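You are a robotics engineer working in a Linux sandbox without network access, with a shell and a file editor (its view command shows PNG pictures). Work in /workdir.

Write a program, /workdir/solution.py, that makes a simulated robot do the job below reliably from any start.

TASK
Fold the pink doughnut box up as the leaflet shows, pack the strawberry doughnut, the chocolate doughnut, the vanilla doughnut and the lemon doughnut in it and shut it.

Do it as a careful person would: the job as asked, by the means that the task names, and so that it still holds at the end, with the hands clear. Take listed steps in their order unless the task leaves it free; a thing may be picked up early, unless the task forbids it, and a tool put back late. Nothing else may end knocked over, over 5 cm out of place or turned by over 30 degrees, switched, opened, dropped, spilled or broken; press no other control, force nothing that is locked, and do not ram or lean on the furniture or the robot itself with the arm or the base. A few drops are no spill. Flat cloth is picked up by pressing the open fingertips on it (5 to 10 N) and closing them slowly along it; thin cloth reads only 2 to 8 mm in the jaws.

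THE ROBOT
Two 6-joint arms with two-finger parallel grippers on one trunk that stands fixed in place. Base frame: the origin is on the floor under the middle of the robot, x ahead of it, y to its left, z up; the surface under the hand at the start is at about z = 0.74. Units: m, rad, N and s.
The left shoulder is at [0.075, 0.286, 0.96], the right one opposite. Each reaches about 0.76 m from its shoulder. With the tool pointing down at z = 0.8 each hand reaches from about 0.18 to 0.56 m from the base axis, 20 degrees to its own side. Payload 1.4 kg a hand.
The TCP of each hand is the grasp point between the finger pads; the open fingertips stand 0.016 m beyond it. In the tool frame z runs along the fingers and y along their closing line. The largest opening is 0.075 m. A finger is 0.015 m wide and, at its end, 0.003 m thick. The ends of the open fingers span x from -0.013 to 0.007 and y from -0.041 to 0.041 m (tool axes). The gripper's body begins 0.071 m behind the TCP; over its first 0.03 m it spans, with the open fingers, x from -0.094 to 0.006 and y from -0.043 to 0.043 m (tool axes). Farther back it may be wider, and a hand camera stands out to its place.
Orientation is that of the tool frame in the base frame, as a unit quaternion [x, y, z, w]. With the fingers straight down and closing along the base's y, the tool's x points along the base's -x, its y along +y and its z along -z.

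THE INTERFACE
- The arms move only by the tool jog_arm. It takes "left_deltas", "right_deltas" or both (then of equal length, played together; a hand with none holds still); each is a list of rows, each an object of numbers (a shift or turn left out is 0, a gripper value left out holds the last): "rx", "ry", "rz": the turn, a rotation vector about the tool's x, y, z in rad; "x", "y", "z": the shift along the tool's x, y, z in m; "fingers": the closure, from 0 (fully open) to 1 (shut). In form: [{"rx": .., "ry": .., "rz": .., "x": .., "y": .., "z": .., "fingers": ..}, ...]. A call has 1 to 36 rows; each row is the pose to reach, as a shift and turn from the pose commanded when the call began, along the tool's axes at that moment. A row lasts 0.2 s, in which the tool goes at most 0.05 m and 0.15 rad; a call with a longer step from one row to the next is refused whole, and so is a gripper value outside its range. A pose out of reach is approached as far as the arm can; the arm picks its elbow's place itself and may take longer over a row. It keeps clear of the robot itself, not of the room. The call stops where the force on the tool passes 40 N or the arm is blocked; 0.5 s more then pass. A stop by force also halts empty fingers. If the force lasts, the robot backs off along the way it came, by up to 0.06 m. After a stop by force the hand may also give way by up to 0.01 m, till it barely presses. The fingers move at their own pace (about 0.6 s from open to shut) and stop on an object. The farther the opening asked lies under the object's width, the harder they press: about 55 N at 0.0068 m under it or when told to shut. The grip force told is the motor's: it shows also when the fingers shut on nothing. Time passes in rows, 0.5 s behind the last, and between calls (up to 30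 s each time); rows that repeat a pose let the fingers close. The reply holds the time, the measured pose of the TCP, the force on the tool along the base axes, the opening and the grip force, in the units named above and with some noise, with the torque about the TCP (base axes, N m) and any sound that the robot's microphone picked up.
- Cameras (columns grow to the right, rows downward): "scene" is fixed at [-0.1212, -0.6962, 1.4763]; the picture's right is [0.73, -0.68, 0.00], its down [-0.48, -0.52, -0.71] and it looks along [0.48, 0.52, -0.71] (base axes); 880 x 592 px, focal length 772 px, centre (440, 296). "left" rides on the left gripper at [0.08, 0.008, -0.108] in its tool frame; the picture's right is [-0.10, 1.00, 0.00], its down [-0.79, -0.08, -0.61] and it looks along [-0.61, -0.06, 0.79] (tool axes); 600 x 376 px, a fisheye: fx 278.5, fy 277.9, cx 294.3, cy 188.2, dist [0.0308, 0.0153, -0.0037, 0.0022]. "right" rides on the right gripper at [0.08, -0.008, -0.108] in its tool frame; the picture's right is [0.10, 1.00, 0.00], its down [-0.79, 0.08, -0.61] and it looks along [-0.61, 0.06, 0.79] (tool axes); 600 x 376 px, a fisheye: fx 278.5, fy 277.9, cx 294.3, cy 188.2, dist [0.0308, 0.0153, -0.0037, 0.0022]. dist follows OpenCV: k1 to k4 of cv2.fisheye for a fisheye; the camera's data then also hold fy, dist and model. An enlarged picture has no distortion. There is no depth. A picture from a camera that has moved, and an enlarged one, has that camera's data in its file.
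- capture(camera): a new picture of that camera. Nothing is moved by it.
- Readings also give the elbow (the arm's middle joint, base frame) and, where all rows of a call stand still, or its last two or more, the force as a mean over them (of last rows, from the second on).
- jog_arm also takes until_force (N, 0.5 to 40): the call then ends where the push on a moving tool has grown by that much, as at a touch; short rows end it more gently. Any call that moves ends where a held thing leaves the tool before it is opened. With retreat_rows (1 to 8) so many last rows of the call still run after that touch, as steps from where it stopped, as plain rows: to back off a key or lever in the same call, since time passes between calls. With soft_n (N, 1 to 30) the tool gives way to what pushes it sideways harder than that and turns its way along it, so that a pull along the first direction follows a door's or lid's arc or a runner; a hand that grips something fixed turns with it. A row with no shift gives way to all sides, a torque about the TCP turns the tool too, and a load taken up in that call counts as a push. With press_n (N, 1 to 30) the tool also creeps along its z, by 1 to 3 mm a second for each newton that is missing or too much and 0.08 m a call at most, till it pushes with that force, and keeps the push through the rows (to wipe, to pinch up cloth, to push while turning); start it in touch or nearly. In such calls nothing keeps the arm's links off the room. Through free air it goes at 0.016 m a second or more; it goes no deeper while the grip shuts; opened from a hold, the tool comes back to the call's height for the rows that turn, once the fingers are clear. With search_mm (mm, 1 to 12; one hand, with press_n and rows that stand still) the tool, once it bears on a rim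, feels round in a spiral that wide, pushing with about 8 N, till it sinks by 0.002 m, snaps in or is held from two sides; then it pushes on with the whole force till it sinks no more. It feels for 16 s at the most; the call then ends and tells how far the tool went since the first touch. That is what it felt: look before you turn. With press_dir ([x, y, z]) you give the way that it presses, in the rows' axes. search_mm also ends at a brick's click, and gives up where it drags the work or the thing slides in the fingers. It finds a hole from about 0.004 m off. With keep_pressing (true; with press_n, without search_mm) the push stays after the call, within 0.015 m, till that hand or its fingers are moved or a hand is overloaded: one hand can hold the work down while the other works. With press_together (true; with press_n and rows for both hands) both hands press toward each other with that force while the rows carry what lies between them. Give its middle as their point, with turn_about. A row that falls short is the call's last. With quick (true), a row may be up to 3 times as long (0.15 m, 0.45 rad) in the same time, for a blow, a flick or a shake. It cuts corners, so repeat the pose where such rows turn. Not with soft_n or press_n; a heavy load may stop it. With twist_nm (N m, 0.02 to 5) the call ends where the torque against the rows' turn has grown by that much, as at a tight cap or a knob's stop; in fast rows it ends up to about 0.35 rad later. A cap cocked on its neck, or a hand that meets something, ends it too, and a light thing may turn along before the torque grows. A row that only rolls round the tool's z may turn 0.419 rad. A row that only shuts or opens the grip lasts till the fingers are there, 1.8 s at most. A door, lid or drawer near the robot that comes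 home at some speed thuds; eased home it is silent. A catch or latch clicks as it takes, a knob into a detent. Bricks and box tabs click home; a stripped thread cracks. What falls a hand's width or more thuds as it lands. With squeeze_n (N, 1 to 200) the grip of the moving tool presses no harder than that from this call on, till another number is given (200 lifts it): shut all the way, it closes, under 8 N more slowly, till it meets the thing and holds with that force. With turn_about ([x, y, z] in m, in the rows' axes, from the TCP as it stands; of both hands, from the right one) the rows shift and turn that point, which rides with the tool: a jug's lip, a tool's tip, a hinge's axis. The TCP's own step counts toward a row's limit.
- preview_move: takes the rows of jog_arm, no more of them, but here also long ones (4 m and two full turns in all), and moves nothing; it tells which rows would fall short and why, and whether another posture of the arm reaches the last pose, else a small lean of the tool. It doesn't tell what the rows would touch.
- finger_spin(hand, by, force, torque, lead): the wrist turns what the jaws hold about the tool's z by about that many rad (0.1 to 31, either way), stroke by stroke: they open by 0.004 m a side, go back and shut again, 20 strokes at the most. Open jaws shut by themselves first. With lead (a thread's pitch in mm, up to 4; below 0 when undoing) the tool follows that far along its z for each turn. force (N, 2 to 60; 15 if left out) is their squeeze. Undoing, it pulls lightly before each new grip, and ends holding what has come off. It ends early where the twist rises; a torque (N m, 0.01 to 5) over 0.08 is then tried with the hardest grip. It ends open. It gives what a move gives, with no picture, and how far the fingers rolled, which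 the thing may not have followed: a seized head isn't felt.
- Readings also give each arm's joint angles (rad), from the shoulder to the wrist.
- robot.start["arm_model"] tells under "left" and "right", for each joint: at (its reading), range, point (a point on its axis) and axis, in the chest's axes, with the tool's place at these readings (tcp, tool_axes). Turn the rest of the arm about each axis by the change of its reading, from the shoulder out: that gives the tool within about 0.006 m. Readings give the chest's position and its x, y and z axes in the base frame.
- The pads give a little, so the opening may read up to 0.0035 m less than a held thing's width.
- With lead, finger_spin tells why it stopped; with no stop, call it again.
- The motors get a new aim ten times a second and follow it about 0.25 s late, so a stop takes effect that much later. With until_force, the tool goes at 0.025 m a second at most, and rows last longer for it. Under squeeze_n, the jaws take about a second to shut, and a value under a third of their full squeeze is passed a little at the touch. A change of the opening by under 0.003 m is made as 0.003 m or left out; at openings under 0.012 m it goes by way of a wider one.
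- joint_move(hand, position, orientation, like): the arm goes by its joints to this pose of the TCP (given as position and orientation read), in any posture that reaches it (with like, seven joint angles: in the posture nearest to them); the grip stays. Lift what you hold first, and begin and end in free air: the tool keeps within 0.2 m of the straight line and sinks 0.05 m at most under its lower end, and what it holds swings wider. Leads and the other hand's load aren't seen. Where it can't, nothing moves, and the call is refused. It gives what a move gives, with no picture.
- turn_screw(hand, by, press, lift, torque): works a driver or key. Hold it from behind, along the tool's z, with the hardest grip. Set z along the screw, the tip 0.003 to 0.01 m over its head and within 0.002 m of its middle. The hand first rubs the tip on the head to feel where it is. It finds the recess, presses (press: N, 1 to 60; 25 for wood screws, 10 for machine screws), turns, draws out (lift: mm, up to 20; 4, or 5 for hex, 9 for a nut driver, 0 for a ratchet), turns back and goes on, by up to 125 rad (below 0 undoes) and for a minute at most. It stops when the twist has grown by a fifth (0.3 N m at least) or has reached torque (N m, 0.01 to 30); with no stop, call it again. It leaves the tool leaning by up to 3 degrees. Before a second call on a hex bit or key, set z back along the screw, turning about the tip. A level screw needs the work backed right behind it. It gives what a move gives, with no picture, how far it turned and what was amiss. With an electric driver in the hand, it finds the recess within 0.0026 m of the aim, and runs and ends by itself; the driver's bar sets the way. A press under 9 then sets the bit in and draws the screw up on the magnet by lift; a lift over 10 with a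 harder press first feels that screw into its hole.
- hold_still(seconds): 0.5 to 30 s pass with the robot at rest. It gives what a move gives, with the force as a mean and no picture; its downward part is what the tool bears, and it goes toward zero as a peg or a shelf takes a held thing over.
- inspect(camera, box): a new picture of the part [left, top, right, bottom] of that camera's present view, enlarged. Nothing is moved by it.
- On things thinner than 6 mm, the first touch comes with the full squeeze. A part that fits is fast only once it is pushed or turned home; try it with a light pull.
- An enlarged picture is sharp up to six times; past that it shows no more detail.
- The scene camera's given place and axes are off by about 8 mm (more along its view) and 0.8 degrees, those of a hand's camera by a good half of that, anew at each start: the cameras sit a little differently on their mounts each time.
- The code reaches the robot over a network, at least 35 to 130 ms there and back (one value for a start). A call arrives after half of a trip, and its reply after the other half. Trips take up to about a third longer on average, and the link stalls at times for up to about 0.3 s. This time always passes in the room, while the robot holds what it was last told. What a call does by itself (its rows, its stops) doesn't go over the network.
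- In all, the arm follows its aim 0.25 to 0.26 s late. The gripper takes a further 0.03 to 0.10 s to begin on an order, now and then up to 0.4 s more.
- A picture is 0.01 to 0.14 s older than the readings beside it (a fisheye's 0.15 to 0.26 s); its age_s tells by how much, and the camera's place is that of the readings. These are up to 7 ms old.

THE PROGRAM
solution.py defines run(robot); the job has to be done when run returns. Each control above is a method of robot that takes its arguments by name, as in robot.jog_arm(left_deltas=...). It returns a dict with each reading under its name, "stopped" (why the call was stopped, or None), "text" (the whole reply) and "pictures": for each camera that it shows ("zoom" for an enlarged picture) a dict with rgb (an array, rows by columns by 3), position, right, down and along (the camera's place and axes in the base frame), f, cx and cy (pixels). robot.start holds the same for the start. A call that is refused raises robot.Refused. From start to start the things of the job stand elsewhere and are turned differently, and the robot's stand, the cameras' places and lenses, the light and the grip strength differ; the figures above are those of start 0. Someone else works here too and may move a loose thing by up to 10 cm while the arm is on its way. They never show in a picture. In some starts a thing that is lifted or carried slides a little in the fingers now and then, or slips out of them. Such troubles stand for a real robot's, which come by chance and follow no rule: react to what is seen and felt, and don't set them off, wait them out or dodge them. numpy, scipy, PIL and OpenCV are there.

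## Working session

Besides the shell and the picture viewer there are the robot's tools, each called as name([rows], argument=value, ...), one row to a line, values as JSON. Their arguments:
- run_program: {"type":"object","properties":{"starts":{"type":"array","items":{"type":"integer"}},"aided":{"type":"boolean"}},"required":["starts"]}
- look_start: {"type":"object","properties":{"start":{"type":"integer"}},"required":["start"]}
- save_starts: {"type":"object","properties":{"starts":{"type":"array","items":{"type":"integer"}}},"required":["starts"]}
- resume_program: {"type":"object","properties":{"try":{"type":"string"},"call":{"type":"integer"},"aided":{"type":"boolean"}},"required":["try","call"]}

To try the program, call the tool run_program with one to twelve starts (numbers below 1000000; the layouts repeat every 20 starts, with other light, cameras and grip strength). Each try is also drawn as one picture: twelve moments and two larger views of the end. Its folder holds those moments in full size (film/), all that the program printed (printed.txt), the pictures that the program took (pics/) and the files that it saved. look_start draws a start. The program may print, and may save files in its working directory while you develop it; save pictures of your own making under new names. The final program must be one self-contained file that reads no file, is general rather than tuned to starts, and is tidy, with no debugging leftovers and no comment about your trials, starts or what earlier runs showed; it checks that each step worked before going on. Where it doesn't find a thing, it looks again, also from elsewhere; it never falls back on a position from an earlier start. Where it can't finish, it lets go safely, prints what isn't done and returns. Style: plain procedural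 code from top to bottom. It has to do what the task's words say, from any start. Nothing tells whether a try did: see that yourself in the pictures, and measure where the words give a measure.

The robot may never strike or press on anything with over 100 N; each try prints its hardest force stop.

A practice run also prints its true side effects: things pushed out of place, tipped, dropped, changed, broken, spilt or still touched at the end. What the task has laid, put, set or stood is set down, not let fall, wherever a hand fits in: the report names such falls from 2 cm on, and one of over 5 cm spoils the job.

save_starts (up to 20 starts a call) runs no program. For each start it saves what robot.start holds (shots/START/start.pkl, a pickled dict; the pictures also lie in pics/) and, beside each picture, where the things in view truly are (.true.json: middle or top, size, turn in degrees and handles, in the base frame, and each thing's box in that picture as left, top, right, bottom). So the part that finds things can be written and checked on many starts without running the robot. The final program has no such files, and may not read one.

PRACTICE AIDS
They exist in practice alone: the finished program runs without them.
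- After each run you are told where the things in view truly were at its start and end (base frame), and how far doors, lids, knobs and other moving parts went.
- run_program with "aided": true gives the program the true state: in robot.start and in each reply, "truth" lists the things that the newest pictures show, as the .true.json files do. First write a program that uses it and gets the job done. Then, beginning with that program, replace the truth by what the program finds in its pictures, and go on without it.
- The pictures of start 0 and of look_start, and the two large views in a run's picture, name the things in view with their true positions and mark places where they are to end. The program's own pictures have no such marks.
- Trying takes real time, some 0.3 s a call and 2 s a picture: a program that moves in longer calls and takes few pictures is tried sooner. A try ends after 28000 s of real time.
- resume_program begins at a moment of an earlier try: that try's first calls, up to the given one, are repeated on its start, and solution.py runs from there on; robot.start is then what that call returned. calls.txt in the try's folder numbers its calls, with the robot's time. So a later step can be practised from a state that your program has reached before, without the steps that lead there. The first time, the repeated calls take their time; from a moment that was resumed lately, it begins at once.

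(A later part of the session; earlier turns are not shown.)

```bash
cd /workdir; cat src/d_see.py src/e_start.py
```

```text
# ---------------------------------------------------------------- seeing the box

def project(picture, points):
    """Pixels of points that are given in the camera's frame."""
    x, y, z = points[..., 0], points[..., 1], points[..., 2]
    if picture.get("model") == "fisheye":
        r = np.hypot(x, y) + 1e-12
        t = np.arctan2(r, z)
        scale = t * np.polyval(np.r_[picture["dist"][::-1], 1.0], np.minimum(t, 1.5) ** 2) / r
    else:
        scale = 1 / np.maximum(z, 1e-3)
    return np.stack([picture["cx"] - 0.5 + picture["f"] * scale * x,
                     picture["cy"] - 0.5 + picture.get("fy", picture["f"]) * scale * y], axis=-1)


def rays(picture, pixels):
    """The directions of these pixels in the camera's frame."""
    focal = picture["f"], picture.get("fy", picture["f"])
    flat = (pixels + 0.5 - (picture["cx"], picture["cy"])) / focal
    r = np.linalg.norm(flat, axis=-1, keepdims=True) + 1e-12
    t = np.arctan(r)
    if picture.get("model") == "fisheye":
        for _ in range(5):
            t = r / np.polyval(np.r_[picture["dist"][::-1], 1.0], t ** 2)
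    return np.concatenate([np.sin(t) * flat / r, np.cos(t)], axis=-1)


def sample(image, pixels):
    """The image's values at these pixels, and zero outside."""
    pixels = np.clip(pixels, -100, 3000).astype(np.float32)
    flat = pixels.reshape(len(pixels), -1, 2)
    return cv2.remap(image, flat[..., 0], flat[..., 1], cv2.INTER_LINEAR).reshape(pixels.shape[:-1])


def sides_of(outline):
    """The outward normals of a convex outline's sides, and how far out they lie."""
    edges = np.roll(outline, -1, axis=0) - outline
    normals = np.c_[edges[:, 1], -edges[:, 0]] / np.linalg.norm(edges, axis=1)[:, None]
    return normals, np.sum(outline * normals, axis=1)


def inside_outline(outline, points):
    normals, offsets = sides_of(outline)
    return np.all(points[..., :2] @ normals.T < offsets, axis=-1)


def is_cut(point, normal):
    """Whether the blank ends at this point of a piece's outline."""
    return not any(inside_outline(outline, point + 0.0002 * normal) for _, outline in PIECES)


def make_rim():
    """Points along the borders of both faces of each piece: panel, flat place, direction."""
    rim = []
    for name, outline in PIECES + [("floor", slot[::-1]) for slot in SLOTS]:
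        for a, b in zip(outline, np.roll(outline, -1, axis=0)):
            count = int(np.linalg.norm(b - a) / 0.004)
            rim += [np.r_[list(PANELS).index(name), a + (b - a) * (k + 0.5) / count, z, unit(b - a), 0]
                    for k in range(count) for z in (0, CARD)]
    rim = np.array(rim)
    return rim[:, 0].astype(int), rim[:, 1:4], rim[:, 4:7]


def make_slab(outline):
    """The planes that bound a piece of card: normals, offsets, and which of them are cut edges."""
    normals, offsets = sides_of(outline)
    middles = (outline + np.roll(outline, -1, axis=0)) / 2
    return (np.r_[np.c_[normals, 0 * offsets], [UP, -UP]], np.r_[offsets, CARD, 0],
            np.array([is_cut(p, normal) for p, normal in zip(middles, normals)] + [False] * 2))


RIM_PANEL, RIM_POINT, RIM_WAY = make_rim()
SLABS = [(name, *make_slab(outline)) for name, outline in PIECES]
CARRIES = np.eye(len(PANELS), dtype=bool)
for _child, _panel in enumerate(PANELS.values()):
    if _panel["parent"]:
        CARRIES[:, _child] |= CARRIES[:, list(PANELS).index(_panel["parent"])]


def cast_rays(frames, eye, points):
    """From the eye through the points: the share of the way to the first card met, and whether it shows pink."""
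    share, pink = np.full(len(points), np.inf), np.zeros(len(points), bool)
    for name, normals, offsets, cut in SLABS:
        start, way = apply(inverse(frames[name]), eye), (points - eye) @ frames[name][:3, :3]
        slope = way @ normals.T + 1e-12
        t = (offsets - normals @ start) / slope
        enter = np.where(slope < 0, t, 0.0)
        near = enter.max(axis=1)
        meets = (near > 0) & (near < np.minimum(share, np.where(slope > 0, t, np.inf).min(axis=1)))
        shows = ~cut[enter.argmax(axis=1)]
        if name == "floor":
            for slot in SLOTS:
                shows &= ~inside_outline(slot, start + near[:, None] * way)
        share[meets], pink[meets] = near[meets], shows[meets]
    return share, pink


def visible_rim(angles, eye, focal):
    """The rim points at which, seen from the eye, pink ends: their indices, and the way across to the other side."""
    frames = panel_frames(angles)
    F = np.array(list(frames.values()))[RIM_PANEL]
    point = np.einsum("nij,nj->ni", F[:, :3, :3], RIM_POINT) + F[:, :3, 3]
    distance = np.linalg.norm(eye - point, axis=1)
    across = np.cross(np.einsum("nij,nj->ni", F[:, :3, :3], RIM_WAY), (eye - point) / distance[:, None])
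    size = np.linalg.norm(across, axis=1)
    chosen = np.flatnonzero((cast_rays(frames, eye, point)[0] > 1 - 0.0005 / distance) & (size > 0.25))
    point, across = point[chosen], across[chosen] / size[chosen, None]
    strip = np.maximum(0.002, 2.4 * distance[chosen, None] / focal)
    a, b, c, d = (cast_rays(frames, eye, point + offset * across)[1] for offset in (-strip, -0.0005, 0.0005, strip))
    edge = (a == b) & (b != c) & (c == d)
    return chosen[edge], (across * np.where(a, 1, -1)[:, None])[edge]


def pinkness(picture):
    """How pink each pixel is, where the dark robot doesn't hide the view, and how bright each pixel is."""
    rgb = picture["rgb"].astype(np.float32)
    pink = cv2.GaussianBlur((rgb[..., 0] + rgb[..., 2]) / 2 - rgb[..., 1], (0, 0), 0.6)
    bright = cv2.GaussianBlur(rgb.max(axis=2), (0, 0), 1.0)
    card = np.median(bright[pink >= np.percentile(pink, 97)])
    dark = cv2.morphologyEx(np.uint8(bright < 0.42 * card), cv2.MORPH_OPEN, np.ones((7, 7)))
    seen = cv2.erode(1 - dark, np.ones((9, 9)), borderValue=0)
    return pink / np.percentile(pink, 97), seen.astype(np.float32), bright / card


def camera_model(S, camera, picture):
    """A function that gives the camera's true frame for an estimate."""
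    if camera == "scene":
        return lambda x: camera_frame(picture) @ twist(x[SCENE_AT:SCENE_AT + 6])
    q = S["q"][camera]
    load, lead = load_and_lead(S, camera)

    def true_frame(x):
        errors = x[ARM_AT[camera]:ARM_AT[camera] + 30]
        return forward(camera, q + joint_errors(errors, load, lead)) @ S["mount"][camera] @ twist(errors[6:12])
    return true_frame


def fit_box(S, camera, picture, reach=12):
    """Update the estimate by the card's edges in a picture; counts each panel's rim points: found, and in view."""
    pink, seen, _ = pinkness(picture)
    true_frame = camera_model(S, camera, picture)
    size = len(S["x"])
    shake = np.r_[[0.0005] * 3, [0.002] * 3] * (0.1 if camera == "scene" else 1.0)
    prior = np.linalg.inv(np.block([[S["P"], np.zeros((size, 6))], [np.zeros((6, size)), np.diag(shake ** 2)]]))
    guess = np.r_[S["x"], np.zeros(6)]
    x = guess.copy()
    own = range(SCENE_AT, SCENE_AT + 6) if camera == "scene" else range(ARM_AT[camera], ARM_AT[camera] + 30)
    placing = np.r_[own, BOX_AT:BOX_AT + 3, size:size + 6]

    def view(x):
        return inverse(true_frame(x) @ twist(x[size:])) @ on_table(*x[BOX_AT:BOX_AT + 3])

    for radius in [r for r in (40, 28, 18, 12, 8, 5, 3, 3) if r <= reach]:
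        V = view(x)
        angles = dict(zip(CREASES, x[CREASE_AT:size]))
        rim, across = visible_rim(angles, inverse(V)[:3, 3], picture["f"])
        panel, frames = RIM_PANEL[rim], V @ np.array(list(panel_frames(angles).values()))
        R = frames[panel, :3, :3]
        points = np.einsum("nij,nj->ni", R, RIM_POINT[rim]) + frames[panel, :3, 3]
        pixels = project(picture, points)
        slope = np.stack([project(picture, points + 1e-5 * e) - pixels for e in np.eye(3)], axis=-1) / 1e-5
        along = np.einsum("nij,njk,nk->ni", slope, R, RIM_WAY[rim])
        out = np.c_[along[:, 1], -along[:, 0]] / np.linalg.norm(along, axis=1)[:, None]
        out *= np.sign(np.einsum("ni,nij,nj->n", out, slope, across @ V[:3, :3].T))[:, None]
        steps = np.arange(-radius - 2, radius + 2.1, 0.5)
        line = pixels[:, None] + steps[None, :, None] * out[:, None]
        values, clear = sample(pink, line), sample(seen, line)
        fall = (values[:, :-4] - values[:, 4:]) * (clear[:, 2:-2] > 0.9)
        fall = (fall[:, :-2] + fall[:, 1:-1] + fall[:, 2:]) / 3
        steps = steps[3:-3]
        best = np.clip(np.argmax(fall * np.exp(-0.5 * (steps / radius) ** 2), axis=1), 1, len(steps) - 2)
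        a, b, c = (fall[np.arange(len(best)), best + k] for k in (-1, 0, 1))
        miss = steps[best] + np.clip(0.25 * (a - c) / np.minimum(a - 2 * b + c, -1e-6), -0.5, 0.5)
        shown = (clear[:, clear.shape[1] // 2] > 0.9) & (np.hypot(points[:, 0], points[:, 1]) < 2.2 * points[:, 2])
        inside = values[np.arange(len(best)), np.maximum(best - 1, 0)]
        found = shown & (inside > 0.2) & (b > 0.09 + 0.12 * inside)
        pull = np.einsum("ni,nij->nj", out, slope)
        J = np.zeros((len(points), size + 6))
        shifts = np.array([untwist(view(x + 1e-6 * np.eye(size + 6)[k]) @ inverse(V)) / 1e-6 for k in placing])
        J[:, placing] = np.c_[pull, np.cross(points, pull)] @ shifts.T
        for k, name in enumerate(CREASES):
            F = frames[k + 1]
            moves = np.cross(F[:3, :3] @ PANELS[name]["axis"], points - apply(F, PANELS[name]["point"]))
            J[:, CREASE_AT + k] = np.sum(pull * moves, axis=1) * CARRIES[k + 1, panel]
        step = np.zeros(size + 6)
        for scale in (radius, radius / 2, radius / 4, radius / 6, radius / 6):
            weight = found / (1 + ((miss - J @ step) / max(scale, 0.7)) ** 2) ** 2
            noise = max(0.7, scale) ** 2
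            H = prior + J.T @ (J * weight[:, None]) / noise
            step = np.linalg.solve(H, J.T @ (weight * miss) / noise - prior @ (x - guess))
        x += step
    S["x"], S["P"] = x[:size], np.linalg.inv(H)[:size, :size]
    found &= np.abs(miss - J @ step) < 1.4
    S["dbg"] = (pixels, found, shown, panel)  #dev
    return np.array([np.bincount(panel[chosen], minlength=len(PANELS)) for chosen in (found, shown)])


def share_found(counts, name="floor", least=30):
    """The share of the rim points in view that were found, on a panel and all that it carries."""
    found, shown = counts @ CARRIES[list(PANELS).index(name)]
    return found / max(shown, least)


def agreement(S, camera, picture):
    """How much of what the estimate expects to be pink is so, less how much of it isn't."""
    pink, seen, bright = (image[::3, ::3].ravel() for image in pinkness(picture))
    rows, columns = picture["rgb"].shape[:2]
    pixels = np.stack(np.meshgrid(np.arange(0, columns, 3), np.arange(0, rows, 3)), axis=-1).reshape(-1, 2)
    V = inverse(box_frame(S)) @ camera_model(S, camera, picture)(S["x"])
    expected = cast_rays(panel_frames(crease_angles(S)), V[:3, 3], apply(V, rays(picture, pixels)))[1]
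    return np.sum(expected * seen * np.clip(pink / np.maximum(bright, 0.3) - 0.55, -0.25, 0.25))


def search_box(S, camera, picture, span, turns):
    """The place and turn, around the expected ones, at which the card's outline fits a picture best."""
    pink, seen, _ = pinkness(picture)
    pink = cv2.GaussianBlur(np.clip(pink, 0, 1), (0, 0), 1.5)
    back = inverse(camera_model(S, camera, picture)(S["x"]))
    rim, across = visible_rim(crease_angles(S), inverse(back @ box_frame(S))[:3, 3], picture["f"])
    F = np.array(list(panel_frames(crease_angles(S)).values()))[RIM_PANEL[rim]]
    points = np.einsum("nij,nj->ni", F[:, :3, :3], RIM_POINT[rim]) + F[:, :3, 3]
    pairs = np.array([points - 0.008 * across, points + 0.008 * across])[:, ::len(rim) // 120 + 1]
    steps = np.arange(-span, span + 0.001, 0.008)
    shifts = np.stack(np.meshgrid(steps, steps, [0.0]), axis=-1).reshape(-1, 3)
    x, y, yaw = S["x"][BOX_AT:BOX_AT + 3]
    best = (-np.inf,)
    for angle in yaw + np.arange(-turns, turns + 0.01, 0.05):
        pixels = project(picture, apply(back, apply(on_table(x, y, angle), pairs) + shifts[:, None, None]))
        values, clear = sample(pink, pixels), sample(seen, pixels).min(axis=1)
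        scores = np.sum(clear * (values[:, 0] - values[:, 1] - 0.25), axis=1)
        best = max(best, (scores.max(), *(shifts[scores.argmax(), :2] + (x, y)), angle))
    return best[1:]


def take(S, camera):
    return S["robot"].capture(camera=camera)["pictures"][camera]


def best_fit(S, camera, picture, guesses):
    """Fit the picture from each guess, an estimate with its covariance, and keep the fit that agrees best."""
    fits = []
    for x, P in guesses:
        S["x"], S["P"] = x.copy(), P.copy()
        counts = fit_box(S, camera, picture, 28)
        fits.append((agreement(S, camera, picture), counts, S["x"], S["P"]))
    counts, S["x"], S["P"] = max(fits, key=lambda fit: fit[0])[1:]
    return counts


def other_angles(S, x, P, name):
    """Guesses that differ in the angle of one crease."""
    for degrees in range(0, 150, 10 if name in ("back", "lid") else 20):
        S["x"], S["P"] = x.copy(), P.copy()
        expect_crease(S, name, degrees, 12)
        yield S["x"], S["P"]


def look(S, camera, *panels, picture=None, reach=12):
    """Update the estimate by a picture, searching where it fits badly; tells if the box and these panels showed."""
    picture = picture or take(S, camera)
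    x, P = S["x"].copy(), S["P"].copy()
    needed, best = 0.55, (False, x, P)
    for attempt in ("near", "wide", "search"):
        S["x"], S["P"] = x.copy(), P.copy()
        if attempt == "wide":
            box_may_have_moved(S, 0.008)
        if attempt == "search":
            for k, (value, doubt) in enumerate(zip(search_box(S, camera, picture, 0.12, 0.5), (0.01, 0.01, 0.05))):
                expect(S, BOX_AT + k, value, doubt)
        guess = S["x"].copy(), S["P"].copy()
        counts = fit_box(S, camera, picture, reach if attempt == "near" else 28)
        for name in panels:
            if share_found(counts, name, 8) < 0.7:
                counts = best_fit(S, camera, picture, [guess] + list(other_angles(S, *guess, name)))
                guess[0][CREASE_AT:] = S["x"][CREASE_AT:]
                attempt += ' ' + name  #dev
        if share_found(counts) > needed:
            needed = share_found(counts) + 0.08
            best = (all(share_found(counts, name, 8) > 0.5 for name in panels), S["x"], S["P"])
            S["share"] = '%s %.2f' % (attempt, share_found(counts)) + ''.join(' %d/%d' % tuple(counts @ CARRIES[list(PANELS).index(n)]) for n in panels)  #dev
        if needed > 0.88:
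            break
    seen, S["x"], S["P"] = best
    if needed == 0.55: S['share'] = 'NOT SEEN'  #dev
    return seen


def fit_fingertips(S, hand):
    """Update the camera's mount by where the open or shut fingertips show."""
    picture = S["robot"].inspect(camera=hand, box=[200, 90, 400, 230])["pictures"]["zoom"]
    bright = picture["rgb"].max(axis=2)
    dark = cv2.morphologyEx(np.uint8(bright < 0.55 * np.median(bright[:280])), cv2.MORPH_OPEN, np.ones((5, 5)))
    labels = cv2.connectedComponents(dark)[1]
    half = S["width"][hand] / 2 + 0.002
    at = ARM_AT[hand] + 6
    for y in ((-half, half) if half > 0.005 else (0.0,)):
        def pixel(mount):
            return project(picture, apply(inverse(S["mount"][hand] @ twist(mount)), (0.005, y, TIP)))
        mount = S["x"][at:at + 6]
        guess = pixel(mount)
        rows, columns = np.nonzero(np.isin(labels, np.setdiff1d(labels[-1], [0])))
        near = (np.abs(columns - guess[0]) < 60) & (np.abs(rows - guess[1]) < 70)
        if near.sum() < 200:
            return False
        top = rows[near].min()
        miss = np.array([columns[near & (rows < top + 6)].mean(), top]) - guess
        J = np.zeros((2, len(S["x"])))
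        J[:, at:at + 6] = np.column_stack([(pixel(mount + 1e-6 * e) - guess) / 1e-6 for e in np.eye(6)])
        spread = J @ S["P"] @ J.T + 1.5 ** 2 * np.eye(2)
        if miss @ np.linalg.solve(spread, miss) > 25:
            return False
        gain = S["P"] @ J.T @ np.linalg.inv(spread)
        S["x"], S["P"] = S["x"] + gain @ miss, S["P"] - gain @ spread @ gain.T
    return True


# ---------------------------------------------------------------- getting to know the place

def find_blank(S):
    """Find the flat blank with any camera, then tie the other cameras to it."""
    pictures = S["robot"].start["pictures"]
    for first in ("right", "scene", "left"):
        x, P = S["x"].copy(), S["P"].copy()
        for k, (value, doubt) in enumerate(zip(search_box(S, first, pictures[first], 0.22, 0.8), (0.02, 0.02, 0.08))):
            expect(S, BOX_AT + k, value, doubt)
        if share_found(fit_box(S, first, pictures[first], 28), least=150) > 0.7:
            for camera in [camera for camera in pictures if camera != first]:
                look(S, camera, picture=pictures[camera], reach=40)
            return True
        S["x"], S["P"] = x, P
    return False


def park(S, hand, height=0.2):
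    """Put a hand aside, high over its own part of the table."""
    point = (0.34, 0.24, TABLE + 0.24) if hand == "left" else (0.34, -0.44, TABLE + 0.27)
    return travel(S, hand, tool_pose(point, -UP, (-1, 0, 0)), height=height)


def view_pose(S, hand, point):
    """A frame from which the hand's camera looks down on a point of the table, or None."""
    for lean, ahead in product((0, 15, 30, 42), (-0.035, 0.0, 0.035, -0.08)):
        fingers = leaning(lean, (0, ARM_BASE[hand][1] - point[1] + 1e-6))
        T = tool_pose((point[0] + ahead, point[1], TABLE + 0.17), fingers, (-1, 0, 0))
        if at_ease(S, hand, T):
            return T
    return None


def look_down(S, hand, point, height=0.17):
    """Bring the open hand over a point of the table and take a picture; None if it can't get there."""
    T = view_pose(S, hand, point)
    return take(S, hand) if T is not None and travel(S, hand, T, OPEN, height) else None


def find_tray(S):
    """Note the tray's corners, from the start's pictures or else from above."""
    for camera in ("left", "scene"):
        S["tray"] = see_tray(S, camera, S["robot"].start["pictures"][camera])
        if S["tray"] is not None:
            return True
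    for point in ((0.35, 0.15), (0.45, 0.2), (0.33, 0.3), (0.42, 0.05)):
        picture = look_down(S, "left", point)
        S["tray"] = picture and see_tray(S, "left", picture)
        if S["tray"] is not None:
            return True
    return False


def calibrate_arm(S, hand, middle):
    """Learn an arm's errors from pictures of the blank, taken in various postures around a point of the table."""
    s = 1 if hand == "left" else -1
    views = (((0, 60, 140), 20, (0, 1), (-1, 0)), ((-30, 60, 100), 30, (-1, 1), (0, 1)),
             ((20, 40, 90), 30, (0.3, 1), (0.7, 1)), ((-40, 40, 85), 25, (-1, 0.5), (-1, -0.2)))
    for k, ((x, y, z), lean, toward, front) in enumerate(views):
        T = tool_pose(np.r_[middle, TABLE] + np.array([x, s * y, z]) / 1000,
                      leaning(lean, (toward[0], s * toward[1])), (front[0], s * front[1], 0))
        if at_ease(S, hand, T) and travel(S, hand, T, OPEN if k < 3 else 0.0):
            seen = look(S, hand, reach=28)
            if k % 2:
                seen = fit_fingertips(S, hand)
            compare(S, 'cal %s %d %s' % (hand, k, seen))  #dev


def get_ready(S):
    """Find the blank and the tray, and learn the right arm's errors."""
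    if not (find_blank(S) and find_tray(S) and park(S, "left")):
        return False
    calibrate_arm(S, "right", np.clip(S["x"][BOX_AT:BOX_AT + 2], (0.33, -0.32), (0.42, -0.12)))
    return True
```

```bash
cd /workdir; cat src/e_move.py src/f_fold.py
```

```text
# ---------------------------------------------------------------- moving

OPEN, PINCH = 0.075, 0.001


def tool_pose(point, fingers, front, spot=(0.0, 0.0, TIP)):
    """The tool frame with this spot of it at the point, its z along `fingers` and its x toward `front`."""
    z = unit(fingers)
    y = unit(np.cross(z, front))
    R = np.column_stack([np.cross(y, z), y, z])
    return frame(R, np.asarray(point) - R @ spot)


def at_ease(S, hand, T):
    """Whether the arm reaches a frame with room to spare, the hand clear of its upper arm, its foot and the stand."""
    q, room = backward(hand, T)
    q = q - arm_errors(S, hand)[:6]
    if room < 0.05 or room_at(q) < 0.06:
        return False
    aimed, joints, _ = arm_chain(hand, q)
    points = apply(aimed, [(0.08, 0, -0.108), *product((-0.094, 0.006), (-0.043, 0.043), (-0.071, -0.1))])
    camera = np.arange(len(points)) == 0
    return bool(np.all(distance_to_link(points, joints[1], joints[2]) > 0.092)
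                and np.all(distance_to_link(points, joints[0] - 0.1 * UP, joints[0]) > 0.092 + 0.023 * camera)
                and np.all(np.linalg.norm(np.maximum(points[:, ::2] - STAND_CORNER, 0), axis=1) > 0.03 + 0.02 * camera))


def friction(load):
    """How far the aim has to lead each joint to move it."""
    return np.array([4, 5, 5, 12, 13, 10]) / 1000 + np.array([0, 1.8, 2.6, 2, 0, 0]) * np.abs(load) / 1000


def aims_for(S, hand, poses, pushes=None):
    """The joint aims that lead the soft arm along these true frames, with these pushes."""
    bias, scale = S["drag"][hand]
    way, before, aims = S["way"][hand], true_joints(S, hand), []
    for k, T in enumerate(poses):
        q = joints_for(hand, T)
        way = np.clip(way + (q - before) / 0.003, -1, 1)
        before = q
        S["push"][hand] = np.zeros(3) if pushes is None else pushes[k]
        torques = push_torques(hand, q, S["push"][hand])
        load = weight_torques(hand, q) - torques
        aims.append(q - joint_errors(arm_errors(S, hand), load, 0.01 * way) + bias
                    + 0.9 * way * scale * friction(load) + torques / STIFFNESS)
    S["way"][hand] = way
    return aims


def short_steps(S, aims):
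    """The rows of joint aims, with more between them where a step is too long: (number of the row, aims)."""
    steps, last = [], {hand: S["aim"][hand] for hand in aims}
    for k in range(max(len(rows) for rows in aims.values())):
        goal = {hand: np.clip(rows[min(k, len(rows) - 1)], JOINT_LOW, JOINT_HIGH) for hand, rows in aims.items()}
        moves = [untwist(inverse(forward(hand, last[hand])) @ forward(hand, goal[hand])) for hand in aims]
        parts = int(max(max(np.linalg.norm(v[:3]) / 0.042, np.linalg.norm(v[3:]) / 0.135) for v in moves)) + 1
        steps += [(k, {hand: last[hand] + (goal[hand] - last[hand]) * (i + 1) / parts for hand in aims})
                  for i in range(parts)]
        last = goal
    return steps


def jog(S, steps, widths, **options):
    """One call of jog_arm with these steps."""
    deltas = {}
    for hand in steps[0][1]:
        back = inverse(forward(hand, S["aim"][hand]))
        rows = deltas[hand + "_deltas"] = []
        for k, goal in steps:
            rows.append(dict(zip(("x", "y", "z", "rx", "ry", "rz"), untwist(back @ forward(hand, goal[hand])).tolist())))
            if hand in widths:
                S["aimed width"][hand] = widths[hand][min(k, len(widths[hand]) - 1)]
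                rows[-1]["fingers"] = float(np.clip(1 - S["aimed width"][hand] / OPEN, 0, 1))
        S["aim"][hand] = steps[-1][1][hand]
    reply = S["robot"].jog_arm(**deltas, **options)
    note_readings(S, reply)
    S["clicks"] += str(reply.get("heard")).count("click")
    return reply


def play(S, aims, widths=None, **options):
    """Send joint aims and openings row by row; goes on after a grip on card has lost its touch, but after no other stop."""
    widths = {hand: np.ravel(values) for hand, values in (widths or {}).items()}
    steps = short_steps(S, aims)
    while steps:
        reply = jog(S, steps[:36], widths, **options)
        if not reply["stopped"] and "out of reach" not in reply["text"]:
            steps = steps[36:]
            continue
        wanted, lost = dict(S["aim"]), HANDS if reply["stopped"] else list(steps[0][1])
        S["astray"].update(lost)
        S["aim"].update({hand: S["q"][hand].copy() for hand in lost})
        slip = re.search(r"row (\d+).*left the tool", str(reply["stopped"]))
        if not slip or S["carrying"]:
            for hand in lost:
                S["way"][hand], S["push"][hand] = np.zeros(6), np.zeros(3)
            return False
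        steps = steps[min(int(slip[1]), len(steps)) - 1:]
        rest = short_steps(S, {hand: [goal.get(hand, wanted[hand]) for _, goal in steps] for hand in HANDS})
        steps = [(steps[k][0], goal) for k, goal in rest]
    return True


def wait(S, seconds):
    note_readings(S, S["robot"].hold_still(seconds=seconds))


def between(A, B, count):
    """Frames from A, left out, to B; the fingertip goes straight."""
    spin = untwist(inverse(A) @ B)[3:]
    a, b = tip_of(A), tip_of(B)
    poses = []
    for share in np.arange(1, count + 1) / count:
        R = A[:3, :3] @ cv2.Rodrigues(spin * share)[0]
        poses.append(frame(R, a + share * (b - a) - TIP * R[:, 2]))
    return poses


def follow(S, hand, poses, width=None, pushes=None, rest=1, **options):
    aims = aims_for(S, hand, poses, pushes)
    return play(S, {hand: aims + aims[-1:] * rest}, None if width is None else {hand: width}, **options)


def lead(S, hand, poses, widths, most=16):
    """Go from frame to frame against unknown forces: after each, the push grows by what the soft arm gave way."""
    push = S["push"][hand][:3]
    for T, width in zip(poses, np.broadcast_to(widths, len(poses))):
        if not follow(S, hand, [T], width, [push], rest=0):
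            return False
        J = np.array([push_torques(hand, S["q"][hand], e) for e in np.eye(3)])
        give = J / STIFFNESS @ J.T + 0.0007 * np.eye(3)
        push = push + 0.6 * np.linalg.solve(give, tip_of(T) - tip_of(true_tool(S, hand)))
        push = push * min(1.0, most / np.linalg.norm(push))
    return True


def glide(S, hand, T, width=None, speed=0.08, rest=2):
    """Go straight to a true frame."""
    now = true_tool(S, hand)
    v = untwist(inverse(now) @ T)
    count = int(max(np.linalg.norm(v[:3]) / (0.2 * speed), np.linalg.norm(v[3:]) / 0.1)) + 1
    return follow(S, hand, between(now, T, count), width, rest=rest)


def arc(hand, A, B):
    """Frames from A, left out, to B, on the way that the joints take evenly."""
    a, b = joints_for(hand, A), joints_for(hand, B)
    v = untwist(inverse(A) @ B)
    count = int(max(np.linalg.norm(v[:3]) / 0.035, np.linalg.norm(v[3:]) / 0.12, np.abs(b - a).max() / 0.12)) + 1
    return [forward(hand, a + (b - a) * (k + 1) / count) for k in range(count)]


def raised(T, height):
    """The frame lifted till its fingertips are this high over the table."""
    return shifted(T, max(0.0, TABLE + height - tip_of(T)[2]) * UP)


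def travel(S, hand, T, width=None, height=0.09):
    """Go up to this height, across, and down to a true frame; tells whether the hand got there."""
    for _ in range(2):
        if hand in S["astray"]:
            withdraw(S, hand)
        now = true_tool(S, hand)
        up, over = raised(now, height), raised(T, height)
        rise, fall = (int(np.linalg.norm(B[:3, 3] - A[:3, 3]) / 0.025 + 0.9) for A, B in ((now, up), (over, T)))
        across = [raised(F, height) for F in arc(hand, up, over)]
        poses = between(now, up, rise) + across + between(over, T, fall + 1)
        widths = width if width is None or not rise else [S["aimed width"][hand]] * rise + [width]
        if follow(S, hand, poses, widths, rest=2) and np.linalg.norm(tip_of(true_tool(S, hand)) - tip_of(T)) < 0.012:
            learn_friction(S, hand)
            return True
        print('travel missed by', 1000 * (tip_of(true_tool(S, hand)) - tip_of(T)), S['reply']['text'][:200])  #dev
        S["astray"].add(hand)
    return False


def learn_friction(S, hand):
    """Fit the friction to how far the joints lag behind their aims after a free move."""
    q, way = S["q"][hand], S["way"][hand]
    bias, scale = S["drag"][hand]
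    size = friction(weight_torques(hand, q))
    miss = (S["aim"][hand] - q - bias - way * scale * size) * (np.abs(way) > 0.99)
    S["drag"][hand] = np.array([bias + 0.15 * miss, np.clip(scale + 0.15 * miss * way / size, 0.4, 2.0)])


def settle(S, hand, T, within=0.0012, tries=3):
    """Correct the aim, in free air, till the fingertip is where this frame has it."""
    for _ in range(tries):
        if np.linalg.norm(tip_of(true_tool(S, hand)) - tip_of(T)) < within:
            return True
        q, lead = S["q"][hand], S["aim"][hand] - S["q"][hand]
        miss = joints_for(hand, T) - true_joints(S, hand)
        bias, scale = S["drag"][hand]
        way = np.sign(miss)
        needed = bias + 0.9 * way * scale * friction(weight_torques(hand, q))
        aim = q + miss + way * np.maximum(way * lead, way * needed)
        moves = np.abs(miss) > 0.0015
        S["way"][hand] = np.where(moves, way, S["way"][hand])
        play(S, {hand: [np.where(moves, aim, S["aim"][hand])] * 2})
    return False


def find_aim(S, hand):
    """After a stop, in free air: make the arm's aim a known one again."""
    reply = S["reply"]
    try:
        note_readings(S, S["robot"].joint_move(hand=hand, position=list(reply[hand + "_position"]),
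                                               orientation=list(reply[hand + "_orientation"]),
                                               like=list(reply[hand + "_joint angles"])))
        S["aim"][hand] = backward(hand, tool_read(reply, hand))[0]
    except S["robot"].Refused:
        step = np.array([0.02, -0.06, -0.05, 0.04, 0.04, 0.04])
        for _ in range(2):
            home, lags = S["aim"][hand].copy(), []
            for aim in (home + step, home):
                play(S, {hand: [aim] * 3})
                lags.append(S["q"][hand] - aim)
            S["aim"][hand] = home + np.mean(lags, axis=0) + S["drag"][hand][0]
    S["way"][hand] = np.zeros(6)
    S["astray"].discard(hand)


def withdraw(S, hand, width=None, distance=0.06):
    """Ease off, draw the fingers back along themselves, and find the aim again if a stop lost it."""
    T = true_tool(S, hand)
    back = unit(UP - T[:3, 2])
    poses = [T] + [shifted(T, share * distance * back) for share in (0.05, 0.2, 0.5, 1.0)]
    follow(S, hand, poses, width, pushes=[0.4 * S["push"][hand]] + [np.zeros(3)] * 4)
    if hand in S["astray"]:
        find_aim(S, hand)


# ---------------------------------------------------------------- folding a panel that lies on the table
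# A crease keeps only a part of the angle at which it is held for some seconds, so each fold goes well past its mark.

CREASE_TIME, CREASE_TORQUE = 5.0, 0.22


def kept(degrees):
    """The angle to which a crease springs back from this one."""
    return max(0.0, 0.68 * (degrees - 17))


def panel_length(name):
    """How far the middle of a panel's free edge lies from its crease."""
    return {"side": 0.0474, "inner": 0.0449, "flap": 0.0392}[name.split()[-1]]


def straddle_pose(H, side, inner, width, tilt, height=CARD / 2):
    """Jaws across the crease of frame H, the inner pad's tip so far out from it, the hand's top tilted inward."""
    R = folded(tilt)[:3, :3]
    return H @ tool_pose((inner, 0, height) + R[:, 0] * width / 2, -R[:, 2], (0, side, 0))


def straddle_push(H, down, inward, arm=0.0, lift=0.0):
    """A push down at `arm` inward of the fingertips' middle, one inward, and a torque that folds."""
    return np.r_[-down * UP - inward * H[:3, 0], -(arm * down + lift) * H[:3, 1]]


def about_crease(H, T, degrees):
    return H @ folded(degrees) @ inverse(H) @ T


def best_side(H):
    """Which way along the crease the hand's camera has to stand for the arm to be most at ease."""
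    return max((1, -1), key=lambda side: min(backward("right", straddle_pose(H, side, 0, 0.05, tilt))[1]
                                             for tilt in (0, 20, 35)))


def widest_turn(H, T, most, push):
    """How far, up to `most`, the right hand can turn about the crease while it pushes."""
    for degrees in np.arange(most, 20, -2):
        q, room = backward("right", about_crease(H, T, degrees))
        if room > 0.05 and room_at(q + push_torques("right", q, push) / STIFFNESS) > 0.04:
            return degrees
    return 20.0


def hover_at(S, name):
    """Bring the right hand over a crease and look at it from there."""
    for _ in range(3):
        H = crease_frame(S, name)
        travel(S, "right", straddle_pose(H, best_side(H), -0.02, 0.07, 0, 0.065), 0.07, height=0.065)
        box_may_have_moved(S, 0.003)
        seen = look(S, "right")
        compare(S, 'hover')  #dev
        if not seen:
            look(S, "scene")
        elif np.linalg.norm(crease_frame(S, name)[:3, 3] - H[:3, 3]) < 0.015:
            return True
    return False


def land(S, T, width):
    """Set the right hand's fingertips down lightly."""
    return (glide(S, "right", shifted(T, 0.012 * UP), width)
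            and follow(S, "right", between(true_tool(S, "right"), T, 2) + [T], pushes=[0 * UP, 0 * UP, -5 * UP]))


def bite(S, name, most):
    """Press one fingertip into the crease, close the other on the panel's edge, and turn both about the crease."""
    H, angle = crease_frame(S, name), degrees_of(S, name)
    side, flat = best_side(H), angle < 6
    edge = apply(folded(angle), (panel_length(name), 0, -CARD / 2))[0]
    inner, tilt, share = (0.001, -3.6, 0.7) if flat else (-0.001, -2.0, 1.0)
    width = edge - inner
    if not (land(S, straddle_pose(H, side, inner - 0.008, width + 0.012, 0.85 * tilt), width + 0.012)
            and follow(S, "right", [straddle_pose(H, side, inner - 0.002, width, tilt)] * 3,
                       (width + 0.006, width), pushes=[-5 * UP] * 3, rest=0)):
        return withdraw(S, "right")
    middle = tip_of(inverse(H) @ true_tool(S, "right"))[0]
    H = H @ frame(p=(middle + S["width"]["right"] / 2 - edge - 0.001, 0, 0))
    T = straddle_pose(H, side, inner, width, tilt)
    pressing = [straddle_push(H, down, inward, share * width / 2) for down, inward in ((12, 0), (28, 0), (28, 6))]
    if follow(S, "right", [T] * 6, [width] * 4 + [width - 0.004], pushes=pressing + pressing[-1:] * 3, rest=0):
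        trace(S, 'shut', name)  #dev
        turns = np.linspace(0, widest_turn(H, T, most, -20 * UP), 7)[1:]
        pushes = [straddle_push(H, 28 - d / 5, 6 - d / 8, width / 2 * np.cos(np.radians(d)), CREASE_TORQUE) for d in turns]
        if follow(S, "right", [about_crease(H, T, d) for d in turns], pushes=pushes, rest=0):
            trace(S, 'turned %.0f' % turns[-1], name)  #dev
            wait(S, CREASE_TIME - 1)
            trace(S, 'held', name)  #dev
        expect_crease(S, name, kept(angle + turns[-1]), 10)
    withdraw(S, "right", width + np.array([-0.004, -0.004, 0.003, 0.009, 0.015]))


def raise_edge(S, name, degrees, most=44):
    """Bite till the panel stays at least so far up."""
    for _ in range(7):
        if not hover_at(S, name):
            return False
        if degrees_of(S, name) >= degrees:
            return True
        bite(S, name, most)
    return False


def clamp(S, name):
    """Close the jaws on the faces of a panel that stands part way up, well clear of its crease."""
    H, angle = crease_frame(S, name), degrees_of(S, name)
    side, tilt = best_side(H), -np.clip(54 - angle, 0, 18)
    poses, widths = [], []
    for degrees, play in [(angle, 0.009)] + [(d, 0.0) for d in np.linspace(angle, 90 + tilt, 4)]:
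        inner, edge = apply(folded(degrees), [(0.02, 0, CARD / 2), (panel_length(name), 0, -CARD / 2)])
        widths.append((edge - inner) @ folded(tilt)[:3, 0] + 2 * play)
        poses.append(straddle_pose(H, side, inner[0] - play, widths[-1], tilt, inner[2]))
    done = (glide(S, "right", poses[0] @ frame(p=(0, 0, -0.03)), widths[0], rest=0) and glide(S, "right", poses[0])
            and follow(S, "right", poses[1:], widths[1:-1] + [0.0], rest=4))
    trace(S, 'clamped', name)  #dev
    return done and 0.0012 < S["width"]["right"] < 0.005


def note_held_box(S, name):
    """The upright panel lies between the jaws: move the estimate of the box there."""
    H = crease_frame(S, name)
    T = inverse(H) @ true_tool(S, "right")
    tip = tip_of(T)
    S["x"][BOX_AT:BOX_AT + 2] += (tip[0] - tip[2] * T[0, 2] / T[2, 2]) * H[:2, 0]
    box_may_have_moved(S, 0.003)


def sliding(T, end):
    """Frames that lead slowly from T to the end."""
    v = untwist(inverse(T) @ end)
    return between(T, end, int(max(np.linalg.norm(v[:3]) / 0.012, np.linalg.norm(v[3:]) / 0.04)) + 2)


def note_box_moved(S, motion):
    B = motion @ box_frame(S)
    S["x"][BOX_AT:BOX_AT + 3] = B[0, 3], B[1, 3], np.arctan2(B[1, 0], B[0, 0])
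    box_may_have_moved(S, 0.004)


def drag_box(S, goal):
    """Slide the box, held by a side, to this place and turn."""
    T = true_tool(S, "right")
    poses = sliding(T, on_table(*goal) @ inverse(box_frame(S)) @ T)
    follow(S, "right", poses, pushes=[-3 * UP] * len(poses), rest=4)
    note_box_moved(S, true_tool(S, "right") @ inverse(T))


def overfold_side(S, name):
    """Turn the held side far inward, let its crease set, and let go of it upright."""
    def tilt():
        return np.degrees(np.arcsin(true_tool(S, "right")[:3, 2] @ H[:3, 0]))

    H = crease_frame(S, name)
    held = inverse(H) @ true_tool(S, "right")
    T = straddle_pose(H, np.sign(held[1, 0]), -CARD / 2, CARD, 0, np.clip(tip_of(held)[2], 0.017, 0.025))
    push = straddle_push(H, 3, 0, lift=CREASE_TORQUE)
    turns = np.linspace(tilt(), widest_turn(H, T, 53, push), 11)
    if follow(S, "right", [about_crease(H, T, d) for d in turns], pushes=[push] * 11):
        trace(S, 'over %.0f' % turns[-1], name)  #dev
        wait(S, CREASE_TIME + 2)
    expect_crease(S, name, kept(88 + tilt()), 6)
    follow(S, "right", [about_crease(H, T, d) for d in np.linspace(0.9 * tilt(), -4, 9)])
    follow(S, "right", [true_tool(S, "right")] * 2, (0.01, 0.02), rest=0)
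    withdraw(S, "right")


def fold_side(S, name, goal):
    """Fold a side up, and use it as the handle by which the box is brought to the goal."""
    for attempt in range(5):
        if not raise_edge(S, name, 33):
            return False
        if degrees_of(S, name) > 76 - 2 * attempt:
            return True
        if clamp(S, name):
            note_held_box(S, name)
            drag_box(S, goal)
            overfold_side(S, name)
        else:
            expect_crease(S, name, degrees_of(S, name) + 5, 10)
            withdraw(S, "right", 0.05)
    return False


def fold_sides(S):
    """Fold both sides up, and bring the blank square before the robot and clear of the tray."""
    x = np.clip(S["x"][BOX_AT], 0.35, 0.37)
    goal = (x, min(-0.18, S["tray"][:, 1].min() - 0.234), 0.0)
    return all(fold_side(S, name, goal) for name in ("near side", "far side")[::1 if x >= 0.355 else -1])
```

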